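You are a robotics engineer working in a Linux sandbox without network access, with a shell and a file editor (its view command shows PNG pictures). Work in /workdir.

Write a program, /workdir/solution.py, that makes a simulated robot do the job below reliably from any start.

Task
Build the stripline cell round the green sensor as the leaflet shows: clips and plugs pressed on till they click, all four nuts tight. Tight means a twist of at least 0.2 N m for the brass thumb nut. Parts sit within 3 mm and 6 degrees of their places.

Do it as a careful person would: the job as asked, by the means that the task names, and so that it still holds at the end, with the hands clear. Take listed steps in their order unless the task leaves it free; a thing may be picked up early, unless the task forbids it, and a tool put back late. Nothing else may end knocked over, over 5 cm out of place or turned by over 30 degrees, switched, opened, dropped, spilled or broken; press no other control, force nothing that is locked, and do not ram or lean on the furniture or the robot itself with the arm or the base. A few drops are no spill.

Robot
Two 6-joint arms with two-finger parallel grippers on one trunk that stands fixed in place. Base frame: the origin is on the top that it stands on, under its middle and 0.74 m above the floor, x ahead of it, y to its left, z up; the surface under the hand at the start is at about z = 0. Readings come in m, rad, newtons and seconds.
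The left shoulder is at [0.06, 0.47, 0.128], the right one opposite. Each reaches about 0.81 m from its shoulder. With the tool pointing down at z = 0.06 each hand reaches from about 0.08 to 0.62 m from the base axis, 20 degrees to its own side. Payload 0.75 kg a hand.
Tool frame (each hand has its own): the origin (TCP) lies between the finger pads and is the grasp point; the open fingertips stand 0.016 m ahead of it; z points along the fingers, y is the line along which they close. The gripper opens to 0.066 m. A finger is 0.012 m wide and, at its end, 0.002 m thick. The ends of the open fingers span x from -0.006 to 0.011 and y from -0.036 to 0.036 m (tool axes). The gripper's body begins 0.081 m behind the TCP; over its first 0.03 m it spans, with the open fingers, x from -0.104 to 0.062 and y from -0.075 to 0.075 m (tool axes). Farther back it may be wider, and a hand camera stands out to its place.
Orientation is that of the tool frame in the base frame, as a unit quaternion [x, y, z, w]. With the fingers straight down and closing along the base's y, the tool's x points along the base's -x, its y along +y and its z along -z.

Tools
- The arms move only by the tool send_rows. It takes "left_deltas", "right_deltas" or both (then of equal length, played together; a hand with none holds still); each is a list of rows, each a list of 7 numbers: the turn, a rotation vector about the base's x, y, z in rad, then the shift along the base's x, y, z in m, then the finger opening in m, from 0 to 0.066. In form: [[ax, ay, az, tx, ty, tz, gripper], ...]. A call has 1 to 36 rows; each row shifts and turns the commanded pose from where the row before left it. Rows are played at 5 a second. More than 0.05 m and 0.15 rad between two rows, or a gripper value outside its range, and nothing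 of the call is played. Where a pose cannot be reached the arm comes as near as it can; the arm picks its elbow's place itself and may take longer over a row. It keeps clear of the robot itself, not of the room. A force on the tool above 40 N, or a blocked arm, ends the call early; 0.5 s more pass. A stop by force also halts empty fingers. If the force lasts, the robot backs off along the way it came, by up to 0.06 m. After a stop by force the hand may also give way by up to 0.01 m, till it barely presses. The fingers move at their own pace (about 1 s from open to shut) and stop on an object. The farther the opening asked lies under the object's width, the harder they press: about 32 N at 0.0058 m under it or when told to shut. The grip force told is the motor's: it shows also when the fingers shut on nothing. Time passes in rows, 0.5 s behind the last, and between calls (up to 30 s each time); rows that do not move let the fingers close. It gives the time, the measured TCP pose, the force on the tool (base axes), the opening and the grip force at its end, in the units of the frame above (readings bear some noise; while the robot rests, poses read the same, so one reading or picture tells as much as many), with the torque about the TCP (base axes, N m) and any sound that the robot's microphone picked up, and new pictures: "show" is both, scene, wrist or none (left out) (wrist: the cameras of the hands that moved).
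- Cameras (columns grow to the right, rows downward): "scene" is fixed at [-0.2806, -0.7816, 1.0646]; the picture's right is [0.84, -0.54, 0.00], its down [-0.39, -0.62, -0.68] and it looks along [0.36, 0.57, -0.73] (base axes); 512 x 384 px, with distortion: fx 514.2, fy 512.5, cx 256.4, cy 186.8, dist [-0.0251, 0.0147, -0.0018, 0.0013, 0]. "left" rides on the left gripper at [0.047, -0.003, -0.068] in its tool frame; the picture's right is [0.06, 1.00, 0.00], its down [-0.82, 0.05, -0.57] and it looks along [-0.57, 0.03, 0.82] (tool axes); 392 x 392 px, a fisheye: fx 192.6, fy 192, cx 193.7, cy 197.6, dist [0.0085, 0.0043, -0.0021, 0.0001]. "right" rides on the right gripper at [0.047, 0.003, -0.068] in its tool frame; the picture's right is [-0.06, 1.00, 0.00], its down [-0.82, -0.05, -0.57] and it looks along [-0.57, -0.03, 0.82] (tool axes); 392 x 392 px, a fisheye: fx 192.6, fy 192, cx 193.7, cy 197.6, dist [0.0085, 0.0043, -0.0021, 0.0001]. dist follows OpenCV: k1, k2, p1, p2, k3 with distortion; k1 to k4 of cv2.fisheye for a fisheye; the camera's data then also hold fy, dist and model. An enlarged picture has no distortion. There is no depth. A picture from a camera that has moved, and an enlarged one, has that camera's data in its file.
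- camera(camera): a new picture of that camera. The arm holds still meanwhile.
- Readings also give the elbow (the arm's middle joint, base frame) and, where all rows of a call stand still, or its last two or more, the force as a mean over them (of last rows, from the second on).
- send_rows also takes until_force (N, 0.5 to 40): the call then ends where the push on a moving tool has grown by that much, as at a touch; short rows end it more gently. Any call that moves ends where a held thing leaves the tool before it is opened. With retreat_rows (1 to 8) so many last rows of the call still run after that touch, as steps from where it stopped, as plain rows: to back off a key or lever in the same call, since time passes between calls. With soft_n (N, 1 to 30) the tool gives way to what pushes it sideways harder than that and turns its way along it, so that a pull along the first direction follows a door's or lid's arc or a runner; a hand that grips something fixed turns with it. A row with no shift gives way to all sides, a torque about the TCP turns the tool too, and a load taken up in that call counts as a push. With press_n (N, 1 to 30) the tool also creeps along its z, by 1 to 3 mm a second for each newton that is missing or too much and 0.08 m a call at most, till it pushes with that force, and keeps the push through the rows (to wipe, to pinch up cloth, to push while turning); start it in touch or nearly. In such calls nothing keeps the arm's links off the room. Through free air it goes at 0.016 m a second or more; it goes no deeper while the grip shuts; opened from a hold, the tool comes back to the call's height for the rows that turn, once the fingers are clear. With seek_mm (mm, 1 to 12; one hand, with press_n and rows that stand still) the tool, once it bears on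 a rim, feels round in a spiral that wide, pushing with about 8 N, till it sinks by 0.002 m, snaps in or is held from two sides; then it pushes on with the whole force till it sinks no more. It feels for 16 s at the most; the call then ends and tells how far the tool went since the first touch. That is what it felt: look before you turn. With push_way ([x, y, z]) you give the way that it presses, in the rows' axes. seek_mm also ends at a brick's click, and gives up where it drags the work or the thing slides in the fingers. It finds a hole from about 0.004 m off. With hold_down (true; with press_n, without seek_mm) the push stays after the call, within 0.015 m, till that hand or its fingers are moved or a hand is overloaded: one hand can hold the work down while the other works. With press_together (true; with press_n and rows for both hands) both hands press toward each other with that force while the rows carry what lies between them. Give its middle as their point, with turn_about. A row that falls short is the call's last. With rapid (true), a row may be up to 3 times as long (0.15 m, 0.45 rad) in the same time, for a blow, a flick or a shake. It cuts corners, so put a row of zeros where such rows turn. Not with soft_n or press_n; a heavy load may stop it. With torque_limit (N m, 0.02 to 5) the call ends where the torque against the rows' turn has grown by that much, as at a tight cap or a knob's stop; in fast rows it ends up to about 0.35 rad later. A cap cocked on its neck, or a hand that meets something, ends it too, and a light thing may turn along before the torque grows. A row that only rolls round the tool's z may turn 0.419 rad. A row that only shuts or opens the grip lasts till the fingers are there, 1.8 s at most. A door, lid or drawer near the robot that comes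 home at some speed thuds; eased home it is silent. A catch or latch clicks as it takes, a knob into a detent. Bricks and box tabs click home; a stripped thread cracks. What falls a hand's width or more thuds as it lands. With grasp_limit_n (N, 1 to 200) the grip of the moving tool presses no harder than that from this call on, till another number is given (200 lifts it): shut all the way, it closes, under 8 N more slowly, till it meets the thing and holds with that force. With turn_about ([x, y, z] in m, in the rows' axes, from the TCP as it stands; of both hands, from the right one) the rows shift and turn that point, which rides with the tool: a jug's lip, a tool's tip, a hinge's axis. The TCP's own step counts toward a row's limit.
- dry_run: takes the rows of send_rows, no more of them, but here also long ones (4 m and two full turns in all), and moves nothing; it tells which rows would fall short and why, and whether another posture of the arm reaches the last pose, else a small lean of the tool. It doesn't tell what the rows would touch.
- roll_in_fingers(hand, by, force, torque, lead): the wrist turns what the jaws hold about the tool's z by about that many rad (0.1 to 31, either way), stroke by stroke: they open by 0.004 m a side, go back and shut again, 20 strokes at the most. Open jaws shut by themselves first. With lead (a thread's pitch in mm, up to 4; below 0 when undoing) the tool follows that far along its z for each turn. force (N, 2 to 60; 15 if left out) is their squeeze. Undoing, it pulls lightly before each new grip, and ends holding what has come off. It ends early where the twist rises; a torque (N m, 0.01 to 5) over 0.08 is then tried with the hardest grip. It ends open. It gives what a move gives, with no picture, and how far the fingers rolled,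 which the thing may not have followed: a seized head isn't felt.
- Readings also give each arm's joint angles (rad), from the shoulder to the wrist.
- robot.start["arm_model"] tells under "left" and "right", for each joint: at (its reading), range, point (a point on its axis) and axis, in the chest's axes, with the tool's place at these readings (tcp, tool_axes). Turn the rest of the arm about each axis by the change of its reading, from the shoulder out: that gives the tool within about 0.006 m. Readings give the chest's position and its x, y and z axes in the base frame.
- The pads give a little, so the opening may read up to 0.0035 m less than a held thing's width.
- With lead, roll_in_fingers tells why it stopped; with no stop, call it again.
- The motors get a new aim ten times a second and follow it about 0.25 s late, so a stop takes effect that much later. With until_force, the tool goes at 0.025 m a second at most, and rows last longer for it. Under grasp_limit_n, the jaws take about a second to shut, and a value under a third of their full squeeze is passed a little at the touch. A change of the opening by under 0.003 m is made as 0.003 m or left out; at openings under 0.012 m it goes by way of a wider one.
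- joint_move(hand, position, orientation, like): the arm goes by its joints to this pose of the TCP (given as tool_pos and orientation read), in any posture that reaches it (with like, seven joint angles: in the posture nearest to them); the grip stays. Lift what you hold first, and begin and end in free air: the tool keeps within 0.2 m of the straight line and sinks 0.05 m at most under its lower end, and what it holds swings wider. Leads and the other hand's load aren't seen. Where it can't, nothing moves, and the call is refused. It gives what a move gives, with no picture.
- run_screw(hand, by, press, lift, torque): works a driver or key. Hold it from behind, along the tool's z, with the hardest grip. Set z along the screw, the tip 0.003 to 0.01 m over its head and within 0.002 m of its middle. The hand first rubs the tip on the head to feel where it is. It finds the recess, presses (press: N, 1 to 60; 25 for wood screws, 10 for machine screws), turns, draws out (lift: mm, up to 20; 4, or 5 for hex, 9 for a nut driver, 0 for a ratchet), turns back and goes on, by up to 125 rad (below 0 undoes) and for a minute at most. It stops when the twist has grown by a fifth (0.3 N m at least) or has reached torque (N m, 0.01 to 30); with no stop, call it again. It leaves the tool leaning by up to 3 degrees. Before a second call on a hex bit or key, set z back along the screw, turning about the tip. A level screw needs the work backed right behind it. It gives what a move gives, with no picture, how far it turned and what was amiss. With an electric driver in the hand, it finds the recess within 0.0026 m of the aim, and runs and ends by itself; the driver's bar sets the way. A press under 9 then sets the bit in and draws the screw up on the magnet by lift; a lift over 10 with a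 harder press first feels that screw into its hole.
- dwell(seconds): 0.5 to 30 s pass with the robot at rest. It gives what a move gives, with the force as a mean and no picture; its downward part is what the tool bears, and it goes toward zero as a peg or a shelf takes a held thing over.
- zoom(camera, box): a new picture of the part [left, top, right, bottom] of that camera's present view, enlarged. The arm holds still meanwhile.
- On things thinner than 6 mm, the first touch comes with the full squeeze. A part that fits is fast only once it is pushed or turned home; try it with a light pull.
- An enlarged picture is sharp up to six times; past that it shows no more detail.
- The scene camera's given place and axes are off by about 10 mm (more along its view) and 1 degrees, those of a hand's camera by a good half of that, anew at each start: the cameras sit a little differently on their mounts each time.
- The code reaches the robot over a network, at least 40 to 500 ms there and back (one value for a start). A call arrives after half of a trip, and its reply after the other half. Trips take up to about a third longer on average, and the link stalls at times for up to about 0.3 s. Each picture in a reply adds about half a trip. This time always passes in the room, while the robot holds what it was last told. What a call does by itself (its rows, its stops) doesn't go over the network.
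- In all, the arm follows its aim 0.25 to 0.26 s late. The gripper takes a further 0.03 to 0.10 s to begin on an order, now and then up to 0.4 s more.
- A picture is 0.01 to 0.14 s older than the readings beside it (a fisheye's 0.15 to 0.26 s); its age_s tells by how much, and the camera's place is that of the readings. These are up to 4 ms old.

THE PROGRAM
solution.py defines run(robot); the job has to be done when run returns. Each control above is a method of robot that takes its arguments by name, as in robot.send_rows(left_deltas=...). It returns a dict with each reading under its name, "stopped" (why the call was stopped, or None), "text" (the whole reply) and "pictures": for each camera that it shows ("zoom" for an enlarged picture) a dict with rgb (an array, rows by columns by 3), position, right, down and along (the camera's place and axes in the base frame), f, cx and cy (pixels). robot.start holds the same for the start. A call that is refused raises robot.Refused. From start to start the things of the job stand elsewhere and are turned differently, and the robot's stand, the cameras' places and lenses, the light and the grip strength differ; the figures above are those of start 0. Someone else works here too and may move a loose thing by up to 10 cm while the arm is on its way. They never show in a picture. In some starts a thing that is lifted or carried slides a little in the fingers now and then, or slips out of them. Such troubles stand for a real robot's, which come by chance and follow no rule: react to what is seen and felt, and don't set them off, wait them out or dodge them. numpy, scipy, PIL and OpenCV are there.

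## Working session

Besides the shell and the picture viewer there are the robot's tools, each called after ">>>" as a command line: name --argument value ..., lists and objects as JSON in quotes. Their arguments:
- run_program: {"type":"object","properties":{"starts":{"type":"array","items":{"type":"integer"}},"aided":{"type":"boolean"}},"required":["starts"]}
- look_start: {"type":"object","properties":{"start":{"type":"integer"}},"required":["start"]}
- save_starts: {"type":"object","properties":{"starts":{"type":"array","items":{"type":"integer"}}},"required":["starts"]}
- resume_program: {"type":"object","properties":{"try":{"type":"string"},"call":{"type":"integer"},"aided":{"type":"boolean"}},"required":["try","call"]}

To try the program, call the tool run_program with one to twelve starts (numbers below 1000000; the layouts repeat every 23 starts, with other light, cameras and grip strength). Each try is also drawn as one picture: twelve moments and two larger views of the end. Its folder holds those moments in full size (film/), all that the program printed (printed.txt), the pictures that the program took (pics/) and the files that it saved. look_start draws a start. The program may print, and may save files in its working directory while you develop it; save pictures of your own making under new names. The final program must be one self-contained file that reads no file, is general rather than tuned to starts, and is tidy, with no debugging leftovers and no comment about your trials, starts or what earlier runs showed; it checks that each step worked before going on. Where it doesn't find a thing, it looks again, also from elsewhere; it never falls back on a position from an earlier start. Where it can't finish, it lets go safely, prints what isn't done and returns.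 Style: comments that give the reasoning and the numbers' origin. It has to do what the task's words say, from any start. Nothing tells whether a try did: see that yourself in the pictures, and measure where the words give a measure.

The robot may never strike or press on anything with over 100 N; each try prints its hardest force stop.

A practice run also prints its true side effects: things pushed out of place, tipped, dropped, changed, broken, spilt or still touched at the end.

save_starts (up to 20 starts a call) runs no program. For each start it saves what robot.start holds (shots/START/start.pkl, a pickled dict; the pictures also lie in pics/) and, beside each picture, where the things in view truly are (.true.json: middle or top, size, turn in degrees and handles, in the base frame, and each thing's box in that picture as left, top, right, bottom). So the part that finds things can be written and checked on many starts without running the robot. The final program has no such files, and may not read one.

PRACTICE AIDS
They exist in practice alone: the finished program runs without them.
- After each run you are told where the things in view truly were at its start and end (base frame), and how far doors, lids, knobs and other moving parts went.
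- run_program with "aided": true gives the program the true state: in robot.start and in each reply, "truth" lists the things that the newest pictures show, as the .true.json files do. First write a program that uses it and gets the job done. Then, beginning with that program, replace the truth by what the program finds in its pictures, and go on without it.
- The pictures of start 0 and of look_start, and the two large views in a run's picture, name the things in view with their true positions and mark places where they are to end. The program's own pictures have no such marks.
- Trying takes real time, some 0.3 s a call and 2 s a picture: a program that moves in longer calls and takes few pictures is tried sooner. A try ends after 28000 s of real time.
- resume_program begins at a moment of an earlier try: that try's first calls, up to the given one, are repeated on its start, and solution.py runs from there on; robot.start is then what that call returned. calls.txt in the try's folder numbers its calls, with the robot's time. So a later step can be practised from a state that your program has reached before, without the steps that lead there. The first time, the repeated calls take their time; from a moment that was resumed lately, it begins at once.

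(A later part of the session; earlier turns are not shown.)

View /workdir/tmp/m.png

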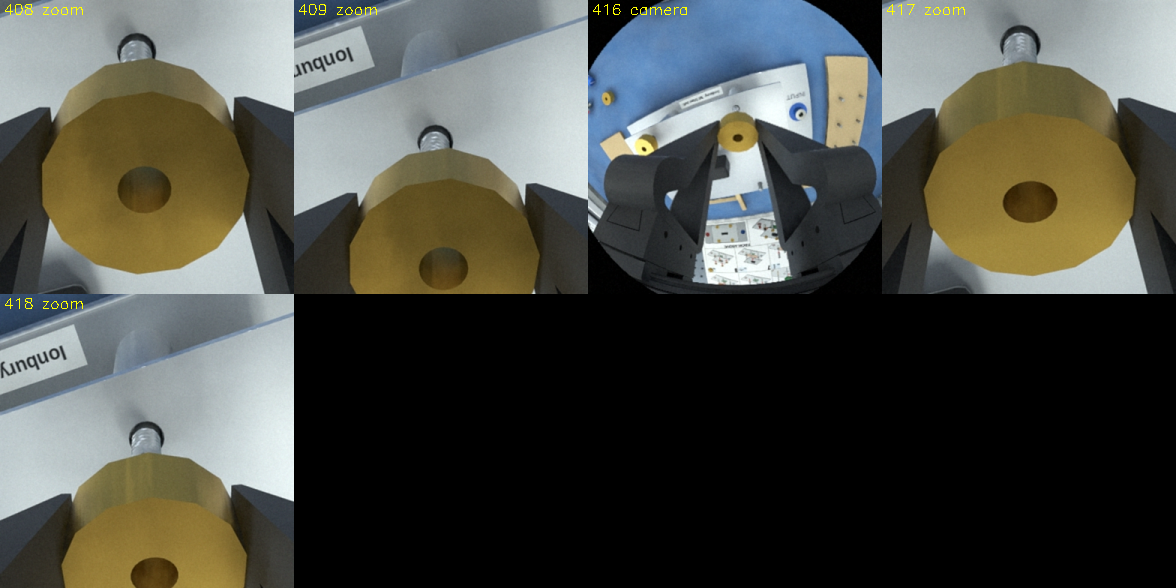

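```bash
cd /workdir && wc -l src/*
```

```text
    99 src/10_geom.py
    76 src/20_cam.py
   184 src/30_solids.py
   142 src/35_parts.py
    67 src/38_view.py
   173 src/40_fit.py
    88 src/50_kin.py
   222 src/60_arm.py
   134 src/65_calib.py
   150 src/70_find.py
   220 src/75_bench.py
   150 src/80_plan.py
   175 src/85_job.py
   386 src/87_skills.py
   160 src/90_run.py
  2426 total
```

```bash
cd /workdir && cat src/85_job.py
```

```text
# ---------------------------------------------------------------------------------------------
# The job

class Worker:
    """Both arms at the bench: getting about and looking."""
    PLATE_SPOTS = np.array([(x, y, 0) for y in (0.03, 0.1, -0.04) for x in (0, -0.08, 0.08)])      # to look for it at

    def __init__(self, robot):
        self.robot = robot
        self.arms = [Arm(robot, side) for side in ("left", "right")]
        self.plate = Body(PLATE, flat(0.25, 0, PLATE_TOP))      # straight ahead, until it has been seen
        self.calibration = Calibration(self.arms, self.plate)
        self.bench = Bench(self.plate)
        self.parked = set()
        self.last_spot = self.plate.at                   # where a part was last handled, missed or lost

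    def travel(self, arm, goal, but=(), rest=1):
        """Bring the tool to `goal` through free air, with the other arm out of the way."""
        for other in self.arms:
            if other is not arm:
                self.park(other)
        self.parked.discard(arm)
        self.go(arm, goal, but, rest)

    def go(self, arm, goal, but=(), rest=1):
        load = apply(arm.held.pose, arm.held.kind.points) if arm.held else np.zeros((0, 3))
        arm.trim = frame()
        for _ in range(2):
            path = route(arm, goal, self.bench.relief(but), load)
            if path is None:
                break
            arm.follow(path, rest)
            if norm(gap(goal, arm.pose) / np.repeat([0.03, 0.25], 3)) < 1:
                return
        arm.shunned.append(goal)
        raise Trouble(f"the {arm.side} arm can't get where it is sent")

    def park(self, arm):
        if arm not in self.parked:
            self.go(arm, frame(pointing(0), [0.38, arm.sign * 0.44, 0.24]), rest=0)
            self.parked.add(arm)

    def look_from(self, arm, tool):
        """A view from this tool pose, or None if the arm can't get there."""
        if arm.room(arm.solve(tool)) < 0:
            return None
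        try:
            self.travel(arm, tool)
        except Trouble:
            return None
        return arm.look()

    def calibrate(self, arm):
        """Learn the arm's errors, and the plate's place, from views of the plate in five unlike postures."""
        def sight(spot, distance, yaw, lean):
            axes = pointing(arm.sign * yaw * DEG, np.array([arm.sign * lean[0], lean[1], 0]) * DEG)
            view = self.look_from(arm, arm.gaze(apply(self.plate.pose, spot * [1, arm.sign, 1]), distance, axes))
            found = view and sight_plate(view, [self.plate], [])
            if found:
                views.append((view, inverse(self.plate.pose) @ found[0] @ inverse(view.mount)))
                self.calibration.add(arm, view.q, *found)
                self.calibration.solve(free_plate=True)
                self.bench.set_easel(self.plate.pose @ flat(0.29, 0, -PLATE_TOP))
            return found
        views = []
        if not any(sight(spot, 0.28, 0, (0, 0)) for spot in self.PLATE_SPOTS):
            raise Trouble("the base plate is nowhere to be seen")
        for y, yaw, lean in ((0.02, -50, (-20, 0)), (0.03, 60, (-10, 15)), (0.05, 0, (-10, -25)), (0.05, -110, (0, 0))):
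            sight(np.array([0, y, 0]), 0.22, yaw, lean)
        return views

    def find_plate(self, arm):
        """Look for the plate from high above, in case it has been pushed far."""
        for spot in apply(self.plate.pose, self.PLATE_SPOTS * [1, arm.sign, 1]):
            view = self.look_from(arm, arm.gaze(spot, 0.3, pointing(0)))
            found = view and sight_plate(view, self.bench.cell, arm.load(view.tool))
            if found:
                return self.bench.move_plate(view.camera @ inverse(found[0]) @ self.plate.pose)

    def follow_plate(self, arm, view):
        """The plate stands loose, and work on it may push it by some millimetres: fit its place to this view."""
        fits, prior = [], certainty(8 * MM, 8 * MM, 0.7 * MM, 0.002, 0.002, 0.04)
        for reach in (3, 8, 24):
            trial = copy.copy(view)
            fits.append((fit_camera(trial, self.bench.cell, arm.load(view.tool), prior, reach)[1], trial.camera))
        trust, camera = max(fits, key=lambda fit: fit[0])
        self.trusts = [fit[0] for fit in fits]
        if trust < 0.4:
            self.find_plate(arm)
            raise Trouble("the base plate is not where it was")
        self.bench.move_plate(view.camera @ inverse(camera) @ self.plate.pose)

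    def get_bearings(self):
        """Find the plate and the easel; gives the views that this took."""
        views = []
        for view, tool in [pair for arm in self.arms[::-1] for pair in self.calibrate(arm)]:
            view.tool = self.plate.pose @ tool
            views.append(view)
        foot = find_leaflet(views, self.plate)
        if foot is None:
            raise Trouble("the easel is not to be seen, so it could not be kept clear of")
        self.bench.set_easel(foot)
        return views

    def survey(self, yaw=0):
        """Views of the whole bench, from near the easel to behind the arms' feet."""
        front, views = self.bench.easel[0].at[0], []
        for arm in sorted(self.arms, key=lambda arm: arm in self.parked):
            for x, y, z, lean in ((0.2, 0.1, 0.21, 25), (0.15, 0.2, 0.2, 20), (0.3, 0.3, 0.22, 0),
                                  (front - 0.15, 0.12, 0.21, -5), (front - 0.11, 0.3, 0.2, 0)):
                views.append(self.look_from(arm, frame(pointing(arm.sign * yaw, Y * lean * DEG), [x, arm.sign * y, z])))
        return [view for view in views if view]

    def views_of(self, spot, distance):
        """Views of this spot, one after another, with the fingers hiding another side of it in each."""
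        arm = self.arms[bool(spot[1] < 0)]
        inward = unit((arm.chain.shoulder - spot) * [1, 1, 0])
        for side, lean, yaw in ((0, 0, 0), (70, 20, 110), (-70, 20, -110), (0, 25, 60), (180, 20, -60), (30, 35, 0), (-30, 35, 0)):
            axes = pointing(yaw * DEG, np.cross(Z, about(Z, side * DEG) @ inward) * lean * DEG)
            view = self.look_from(arm, arm.gaze(spot, distance, axes))
            if view:
                yield arm, view

    def look_round(self, spot):
        return [view for _, view in itertools.islice(self.views_of(spot * [1, 1, 0], 0.25), 3)]

    def examine(self, arm, part, view=None):
        """The part as it lies now, from close above it; None if it isn't there."""
        kind, others = part.kind, self.bench.bodies([part])
        view, self.last_spot = view or arm.look(), part.middle
        if not kind.large:
            view = arm.zoom(view, part.middle + (1.2 * part.radius + 6 * MM) * AROUND)
        seen = max((settle([view], part, others, reach * MM) for reach in (2.5, 6)), key=lambda fit: fit.trust)
        if not kind.large:                               # it may have been moved a little, or lie otherwise than it seemed
            near = norm(view.grid - view.project(part.middle), axis=-1) < (0.4 * part.radius + 6 * MM) * view.scale(part.middle)
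            for level in (part.bottom, 0) if 7 * MM < part.bottom < 0.025 else (part.bottom,):
                rival = best_fit([view], guesses(view, kind, kind.rests, near, view.covered([]), [], level), others)
                if rival and rival.trust > max(seen.trust + 0.03, 0.45) and not self.bench.buried(rival):
                    seen = rival
        if seen.trust < 0.3:
            return None
        return by_its_slots(view, seen) if kind is SENSOR else seen

    def take_stock(self):
        """Find the parts, and map what else lies on the bench."""
        self.bench.list_parts(self.get_bearings() + self.survey())

    def search(self, views, kind, supports):
        """Go to what these views show of this kind, till a close look bears it out; gives whether one did."""
        for part in itertools.islice(self.bench.finds(views, kind, kind.rests, supports, 2), 6):
            for arm, view in itertools.islice(self.views_of(part.middle, 0.3 if kind.large else 0.19), 1):
                seen = self.examine(arm, part, view)
                if seen and not self.bench.buried(seen) and (kind.colour != GREY or stands_out(view, seen)):
                    self.bench.loose.append(seen)
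                    self.bench.map_floor(views)
                    return True
            self.bench.phantoms.append(part)
        return False

    def hunt(self, kind, spot):
        """Look for a part of this kind: round the spot where it may have got to, then all over from two sides."""
        bench, views, grey = self.bench, [], kind.colour == GREY
        for look in (lambda: self.look_round(spot), self.survey, lambda: self.survey(70 * DEG)):
            views += look()
            if self.search(views, kind, ()) or not grey and self.search(views, kind, bench.supports()):
                return
        # Grey on the grey plate is hard to make out and easy to imagine, so it is looked for last.
        if grey and self.search(views, kind, bench.supports()):
            return
        bench.phantoms.clear()                           # perhaps a close look erred, or it was taken for something else
        bench.list_parts(views)
        if not bench.lying(kind):
            raise Trouble(f"no {kind.name} is to be seen")
```

```bash
cd /workdir && cat src/87_skills.py
```

```text
WRIST_END = 2.9                                          # the last joint turns 3.05 rad each way
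RUN_DOWN = 12 * np.pi                                    # a nut goes 6 mm from the thread's start to the roof, 1 mm a turn
SWEEP_GAP = 8 * MM                                       # how far behind a part the fingertips come down to push it
ROOF_TOP = PLATE_TOP + NUT.seats[0][2, 3]


class Fitter(Worker):
    """Taking parts up and putting them on."""
    earlier_clicks = 0                                   # how many had been heard when the last part was put on

    @property
    def clicked(self):
        return sum(arm.clicks for arm in self.arms) > self.earlier_clicks

    def direct_plan(self, part, relief, ways):
        """The best way to bring the part straight to a seat that is still open, or None."""
        kind, plans = part.kind, []
        for seat in self.bench.open_seats(kind):
            goals = self.plate.pose @ seat @ (SPINS if kind.round else HALF_TURNS)
            plans.append(best_plan(ways, goals, relief, kind.entry + 0.03))
        return cheapest(plans)

    def relay_plan(self, part, relief, ways):
        """The best way to set the part down elsewhere, to be taken anew by the other hand or from another side."""
        plans = []
        for stops in itertools.islice(self.bench.free_places(part.kind, relief), 14):
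            for stop in stops:
                plan = best_plan(ways, stop.pose @ spins_of(stop), relief, 0.04)
                if plan:
                    onward = self.direct_plan(stop, relief, ways_to_take(self.arms, stop, relief))
                    # A part that stands on its head may have to be laid down and then turned round as well.
                    plan.cost += onward.cost if onward else 20 + norm(stop.middle - self.plate.at) - stop.pose[2, 2]
                    plan.direct = False
                    plans.append(plan)
            if sum(plan.cost < 6 for plan in plans) > 3:
                break
        return cheapest(plans)

    def plan(self, part, aside=False, holder=None):
        """How to go on with this part, loose or in the `holder`'s fingers; with `aside`, only to another loose place."""
        relief = self.bench.relief([] if holder else [part])
        ways = [Plan(0, holder, part, frame(), inverse(part.pose), None)] if holder else ways_to_take(self.arms, part, relief)
        direct = None if aside else self.direct_plan(part, relief, ways)
        if direct and direct.cost < 4:
            return direct
        relay = self.relay_plan(part, relief, ways)
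        if holder and not relay:                         # it may have slid in so far that the fingertips land first
            relay = self.relay_plan(part, Relief(relief.heights - 8 * MM, []), ways)
        return direct if direct and (not relay or direct.cost < relay.cost + 0.5) else relay

    def sweep_plan(self, part):
        """How the shut fingertips can push a part that no grip gets round to a place where one does, or None."""
        relief, plans = self.bench.relief([part]), []
        for way, length in itertools.product(SPINS[::2, :3, 0], (0.018, 0.036, 0.054)):
            steps = np.outer(np.linspace(0, length, 5), way)
            stops = shifted(part.pose, steps)
            points = apply(stops, part.kind.points)
            blocked = (relief.top(points) > points[..., 2] + 5 * MM).mean(1)      # what it touches seems to overlap it
            onward = bool(blocked.max() < blocked[0] + 0.04) and ways_to_take(self.arms, part.moved(stops[-1]), relief)
            depth = -((part.corners - part.middle) @ way).min()
            behind = part.middle - way * (depth + SWEEP_GAP)
            # Where no other place would help, a push at its top may tip it over, best across its thinnest way.
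            low = part.bottom + 5 * MM if onward else part.top - 5 * MM
            behind[2] = max(relief.top(behind + steps, 6 * MM).max() + 1.5 * MM, low)
            if onward is False or behind[2] > part.top - 2 * MM:
                continue
            poses = fingertips_at(behind, (0, -20, 20, -40, 40))
            for arm in self.arms:
                costs = np.max([pose_costs(arm, shifted(poses, step), relief, 0, 0.04) for step in steps[::2]], 0)
                cost = costs.min() + (onward[0].cost + 20 * length if onward else 10 + 500 * depth - length)
                if np.isfinite(cost):
                    plans.append(Plan(cost, arm, part, frame(), frame(), stops[-1]))
                    plans[-1].grip = inverse(plans[-1].start) @ poses[costs.argmin()]
        return cheapest(plans)

    def confirm(self, arm, part):
        """The part that has just been put on its seat, as it is now seen. One view may deceive, so doubt calls for more."""
        seen = self.examine(arm, part)
        if not (seen and seen.sits_at(part.pose)):
            views = self.look_round(part.middle)
            again = views and settle(views, part, self.bench.bodies([part]), 4 * MM)
            if again and again.trust > 0.35 and again.sits_at(part.pose):
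                return again
        return seen

    def approach(self, plan, replan):
        """Hover over the part till a close look bears the plan out; gives the plan as it then stands."""
        def alike(a, b, shift, turn):
            return norm(gap(a, b)[:3]) < shift and norm(gap(a, b)[3:]) < turn

        for looks in range(4):
            arm, hover = plan.arm, shifted(plan.pick, Z * 0.045)
            arm.grip = opening_for(plan.part.kind)
            self.travel(arm, hover)
            seen = self.examine(arm, plan.part)
            self.bench.replace(plan.part, seen)
            if not seen:
                arm.shunned.append(plan.pick)            # or it shows badly from here
                raise Trouble(f"the {plan.part.kind.name} is no longer where it was")
            if looks > 1 and alike(seen.pose, plan.part.pose, 5 * MM, 12 * DEG):
                plan.part = seen                         # two plans that are as good as each other may take turns
                return plan
            before, plan = plan, replan(seen)
            if not plan:
                raise Trouble(f"the {seen.kind.name} lies where it can't be taken")
            if plan.arm is arm and alike(plan.pick, before.pick, 15 * MM, 25 * DEG):
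                return plan
        raise Trouble(f"the {seen.kind.name} looks different from each side")

    def grip(self, arm, part, pick):
        """Come down round the part and shut the fingers on it."""
        if norm(gap(pick, arm.pose)[[0, 1, 3, 4, 5]] * [1, 1, 0.05, 0.05, 0.05]) > 4 * MM:
            arm.line(shifted(pick, Z * 0.04))
        # The arm is soft: if a finger lands on the part, 12 mm more of the way press with only some 12 N.
        landing = part.top - apply(pick, FINGER[0])[:, 2].min()
        if landing > 15 * MM and arm.line(shifted(pick, Z * (landing - 12 * MM)), 0.012, True) > 9 * MM:
            raise Trouble(f"a finger landed on the {part.kind.name}")
        arm.reach(pick, 1.6 * MM, 1.5 * MM)
        if norm((arm.pose - pick)[:3, 3]) > 7 * MM:
            raise Trouble(f"the fingers can't get round the {part.kind.name}")
        arm.set_grip(0)
        if not arm.feels(part.kind):
            raise Trouble(f"the fingers did not get the {part.kind.name}")

    def take(self, plan):
        arm, part = plan.arm, plan.part
        self.bench.replace(part, None)                   # if it is missed, it has to be looked for anew
        try:
            self.grip(arm, part, plan.pick)
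        except Trouble:
            arm.shunned.append(plan.pick)
            raise
        arm.held = part.moved(squared(inverse(arm.pose) @ plan.start))
        if part.kind is PILLAR and part.rest is UPRIGHT and part.bottom > 4 * MM:
            self.bench.pegs.append(Body(PEG, flat(*part.at)))
        arm.line(shifted(arm.pose, Z * 0.04), 0.01)

    def sweep(self, plan):
        """Come down behind the part with shut fingers, and push it to the plan's goal."""
        arm, way = plan.arm, (plan.goal - plan.part.pose)[:3, 3]
        arm.set_grip(0)
        arm.line(shifted(plan.pick, Z * 0.04))
        arm.reach(plan.pick, 2 * MM, 1.5 * MM)
        arm.line(shifted(plan.pick, way + unit(way) * (SWEEP_GAP - 4 * MM)), 4 * MM, True)
        self.lift(arm)

    def check_hold(self, arm, view):
        """Measure how the part sits in the fingers."""
        def fit(shift, tilt, reach):                     # how far it may be off within the pads' plane (mm, degrees, mm)
            prior = certainty(np.array([shift, 0.3, shift]) * MM, np.array([0.5, tilt, 0.5]) * DEG)
            part, _, trust = fit_body(views, held, behind, axes @ prior @ axes.T, reach * MM, rough=0.15 * MM)
            part.trust = trust * colours_agree(views, part, [])
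            return part

        held = arm.held.moved(view.tool @ squared(arm.held.pose))
        views = [view] if held.kind.large else [arm.zoom(view, held.middle + 1.1 * held.radius * AROUND)]
        axes, behind = np.kron(np.eye(2), view.tool[:3, :3]), self.bench.bodies()
        # It is as it was, unless the picture clearly shows that it has turned or slid.
        kept, *slid = fit(1.5, 1, 2), fit(4, 10, 3), fit(6, 10, 8)
        self.fits = [kept] + slid
        held = max(kept, *slid, key=lambda part: part.trust + 0.015 * (part is kept))
        arm.held = held.moved(inverse(view.tool) @ held.pose)

    def take_aim(self, arm, pose, spot):
        """Go to this pose, and trim the arm's model till it agrees with the plate, above all round this spot of it."""
        hides = arm.held.kind is ROOF                    # only from 0.16 m aside does the camera see past it
        view = hides and self.look_from(arm, shifted(pose, self.plate.pose[:3, :3] @ [0.16, 0.1 * arm.sign, 0]))
        if view:
            self.follow_plate(arm, view)
        self.travel(arm, pose)
        view = arm.look()
        self.check_hold(arm, view)
        if hides:
            return
        self.follow_plate(arm, view)
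        prior = certainty([1.5 * MM] * 3, [0.007] * 3)
        info, _ = fit_camera(view, self.bench.cell, arm.load(view.tool), prior, 3)
        arm.trim = view.tool @ inverse(arm.bent.pose(view.q))
        # The parts that are on have about 0.5 mm of play, so only the plate's own pins and studs count close up.
        prior = np.linalg.inv(np.linalg.inv(prior + info) + np.diag(np.square([0.7 * MM, 0.7 * MM, 0, 0, 0, 0])))
        view = arm.zoom(view, apply(self.plate.pose, spot) + 0.025 * AROUND)
        _, trust = fit_camera(view, [self.plate], arm.load(view.tool) + self.bench.built, prior, 12)
        arm.trim = view.tool @ inverse(arm.bent.pose(view.q))
        return trust

    def on_plate(self, pose):
        return inverse(self.plate.pose) @ pose

    def insert(self, arm, seat):
        """Bring the held part down onto its seat (in the plate's frame); gives False if it doesn't find the way on."""
        kind, self.earlier_clicks = arm.held.kind, sum(arm.clicks for arm in self.arms)

        def above(height, aside=np.zeros(2)):
            return shifted(self.plate.pose @ seat, np.r_[aside, height]) @ inverse(arm.held.pose)

        def offset():
            return (arm.pose @ arm.held.pose - self.plate.pose @ seat)[:3, 3]

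        # The chamfers catch a part that comes within about 1.2 mm. Where a light tap finds it blocked, the true
        # place is not that near, and the next tap goes to where it then most likely is.
        places = np.mgrid[-16:17, -16:17].transpose(1, 2, 0) * 0.25 * MM
        odds = (1 + np.square(places / MM).sum(-1) / 3) ** -3
        # Heights read about 1.5 mm high, and a plug's pin goes in by only 3.8 mm before it has to be pressed.
        rim, inside = kind.entry, kind.entry - (0.5 if kind in PLUGS else 3) * MM
        for attempt in range(9):
            if attempt % 3 == 0 or not kind.large:       # a small part that is blocked turns in the fingers
                self.take_aim(arm, above(kind.entry + 0.03), seat[:3, 3] + Z * kind.entry)
            aim = places.reshape(-1, 2)[ndimage.gaussian_filter(odds, 3).argmax()]
            arm.reach(above(rim + 5 * MM, aim), 1.5 * MM, 3.5 * MM)
            start = offset()
            arm.line(above(rim - 2.5 * MM, aim), 4 * MM, True)
            if kind is SENSOR:                           # rubbed across its nest it tips in; rubbed along, it drops in
                self.rub(arm, above(0), 3 * MM)
                if offset()[2] > 1.2 * MM:
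                    self.rub(arm, above(0), 4 * MM)
            for _ in range(2):
                if offset()[2] > inside:
                    arm.bear(7)
            if offset()[2] < inside:
                break
            for tried in (start, offset()):
                odds *= 1 - 0.6 * np.exp(-np.square((places - tried[:2]) / (1.2 * MM)).sum(-1))
            rim = np.clip(offset()[2], kind.entry, kind.entry + 4 * MM)
            arm.line(above(rim + 0.012, aim))
        else:
            arm.shunned.append(above(0))
            return False
        # Down in stages, lest a jam be pushed hard. A part jams while it is not far on, or is pushed sideways.
        nudges = [0 * X, X, -X, Y, -Y]
        while offset()[2] > kind.proud + 1.5 * MM and kind not in PLUGS and nudges:
            height = offset()[2]
            stage = 0.012 if height > kind.entry - 0.02 else 0.026
            arm.line(above(max(height - stage, kind.proud - 2 * MM), offset()[:2]), 7 * MM, True)
            if offset()[2] < kind.proud + 3.5 * MM:
                break
            if offset()[2] > height - 2.5 * MM:
                arm.bear(9, nudges.pop(0) * 1.5 * MM)
        if offset()[2] > kind.proud + 0.012:
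            raise Trouble(f"the {kind.name} sticks half way")
        if kind is ROOF:                                 # it can hang on its studs, 3 mm short of the pillars
            self.rub(arm, arm.pose, 2 * MM)
        if kind in PUSH_FITS:
            self.press(arm)
        return True

    def press(self, arm):
        for force in (17, 29):                           # push fits take up to 25 N; the robot stops at 40 N
            if not self.clicked:
                arm.bear(force)

    def rub(self, arm, pose, reach):
        """Push lightly, and slide the tool to both sides of this pose: across the plate, along it, and back."""
        for way in (X, -X, Y, -Y, 0 * X):
            arm.bear(7, (self.plate.pose[:3, :3] @ way * reach + (pose - arm.pose)[:3, 3]) * [1, 1, 0])

    def set_down(self, arm, goal):
        """Put the held part on the bench. Its height is known to 3 mm, so the arm aims that much lower."""
        self.travel(arm, shifted(goal, Z * 0.035) @ inverse(arm.held.pose))
        self.check_hold(arm, arm.look())
        pose = goal @ inverse(arm.held.pose)
        tips = apply(pose, hand_points(arm.width)[0])[:, 2].min()
        for height in (5 * MM, -3 * MM):
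            arm.line(shifted(pose, Z * (height - min(tips, 0))), 8 * MM, True)
        arm.bear(4)

    def let_go(self, arm, opening):
        arm.bear(5 if arm.held and arm.held.kind in PUSH_FITS else 0)      # the least pull may undo a push fit
        arm.held, arm.trim = None, frame()
        arm.set_grip(opening)
        self.lift(arm)

    def lift(self, arm):
        """Rise by 40 mm. A command that lay deep in what was touched may need a second move to get there."""
        above = shifted(arm.pose, Z * 0.04)
        if arm.line(above) < -0.015:
            arm.line(above)

    def hand_for(self, poses, opening, but=()):
        """The arm, and the one of these tool poses, that suit each other best."""
        relief = self.bench.relief(but)
        costs = np.array([pose_costs(arm, poses, relief, opening, 0.04) for arm in self.arms])
        if np.isinf(costs.min()):
            raise Trouble("neither hand can get there")
        side, best = np.unravel_index(costs.argmin(), costs.shape)
        return self.arms[side], poses[best]

    def hover(self, arm, pose, part):
        """Go over a tool pose at a part that is built in; gives that pose as a close look at the part corrects it."""
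        self.travel(arm, shifted(pose, Z * 0.04))
        arm.settle_aim()
        own = inverse(part.pose) @ pose
        self.follow_plate(arm, arm.look())
        seen = self.examine(arm, part)
        if seen and seen.sits_at(part.pose):
            return shifted(part.pose @ own, (seen.middle - part.middle) * [1, 1, 0])
        if part.turned > np.pi or part.kind is ROOF:     # it can't have left its thread, or its four studs
            return part.pose @ own
        self.bench.built.remove(part)
        self.bench.replace(part, seen)
        raise Trouble(f"the {part.kind.name} is not on its seat")

    def press_home(self, part):
        """Press on the part's top with the shut fingertips; in a grip it would slide from about 22 N on."""
        poses = fingertips_at(np.r_[part.at[:2], part.top], (0, -10, 10))
        arm, pose = self.hand_for(poses, opening_for(part.kind), [part])
        arm.grip = opening_for(part.kind)
        pose = self.hover(arm, pose, part)
        arm.set_grip(0)
        arm.reach(shifted(pose, Z * 6 * MM), 1.5 * MM, 3 * MM)
        arm.line(shifted(pose, Z * -2 * MM), 4 * MM, True)
        self.press(arm)
        arm.bear(0)
        self.lift(arm)
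        if not self.clicked:
            arm.shunned.append(pose)
            raise Trouble(f"the {part.kind.name} does not click")

    def shake_roof(self, roof):
        """Take the roof by its handle, and rub it down onto the pillars."""
        arm, pose = self.hand_for(roof.pose @ HALF_TURNS @ grip_on(ROOF, 0), opening_for(ROOF), [roof])
        arm.grip = opening_for(ROOF)
        self.grip(arm, roof, self.hover(arm, pose, roof))
        self.rub(arm, arm.pose, 2 * MM)
        self.let_go(arm, opening_for(ROOF))

    def grip_nut(self, nut, wrist):
        """Grip a nut on its stud with the wrist at this angle; gives the arm, and the twist that its friction reads as."""
        # The nut has to be on the tool's axis, and the fingertips 5.5 mm over the roof in the end. As the nut runs
        # down between them, it draws them along by 0.4 of its way.
        spot = np.r_[nut.at[:2], ROOF_TOP + 5.5 * MM + 0.4 * (nut.at[2] - ROOF_TOP) + FINGER[0][0, 2]]
        arm, pose = self.hand_for(frame(p=spot) @ SPINS @ frame(INVERTED), opening_for(NUT), [nut])
        pose = pose @ frame(about(Z, wrist - arm.bent.solve(pose)[5] * arm.chain.senses[5]))
        pose = pose @ frame(p=-0.8 * MM * X)             # the pads' middle is a little off that axis
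        arm.grip, idle = opening_for(NUT), []
        pose = self.hover(arm, pose, nut)
        for _ in range(4):
            arm.roll(0.02)
            idle.append(arm.twist)
        self.grip(arm, nut, pose)
        return arm, np.mean(idle[1:])

    def turn_nut(self, arm, nut, angle, **options):
        """Turn the gripped nut on, with a new grip first if the wrist has no room; gives False if it blocked."""
        if arm.wrist + angle > WRIST_END + 0.05:
            arm.set_grip(opening_for(NUT))
            arm.roll(-WRIST_END - arm.wrist)
            arm.set_grip(0)
        if not arm.feels(NUT):
            raise Trouble("the nut has left the fingers")
        start = arm.wrist
        free = arm.roll(angle, **options)
        nut.turned += arm.wrist - start
        nut.pose = flat(*nut.at[:2], ROOF_TOP + NUT.proud * max(1 - nut.turned / RUN_DOWN, 0))
        return free

    def screw(self, nut):
        """Run the nut down and tighten it."""
        arm, idle = self.grip_nut(nut, -WRIST_END)
        free, snug = True, nut.turned > RUN_DOWN - 3
        while free and nut.turned < RUN_DOWN - 3:
            first = nut.turned < 1                       # the thread takes only under a light push
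            if first:
                arm.bear(4)
            stroke = min(2 * WRIST_END, RUN_DOWN - 2.5 - nut.turned)
            free = self.turn_nut(arm, nut, stroke, torque_limit=0.2) and arm.twist - idle < 0.2
            if first:
                arm.bear(0)
        # On its seat the nut's twist grows by 0.7 N m for each rad. A reading scatters by 0.025 N m, so the last two
        # count. From about 0.35 N m on the pads ride over the nut's corners, so they are not turned on for long.
        twists, strained, wary = [0, 0], 0, 14 if snug else 4
        while min(twists[-2:]) < 0.27 and strained < 16 and len(twists) < 110:
            strained = strained + 1 if max(twists[-2:]) > 0.12 else 0
            self.turn_nut(arm, nut, 0.04 if strained or len(twists) < wary else 0.2)
            twists.append(arm.twist - idle)
        self.let_go(arm, opening_for(NUT))
        if np.minimum(twists[1:], twists[:-1]).max() < 0.22:
            nut.turned = min(nut.turned, RUN_DOWN - 4)
            raise Trouble("a nut does not get tight")

    def loosen(self, nut):
        """Back the nut off by nearly a turn."""
        arm, _ = self.grip_nut(nut, WRIST_END)
        self.turn_nut(arm, nut, -2 * WRIST_END)
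        self.let_go(arm, opening_for(NUT))
```

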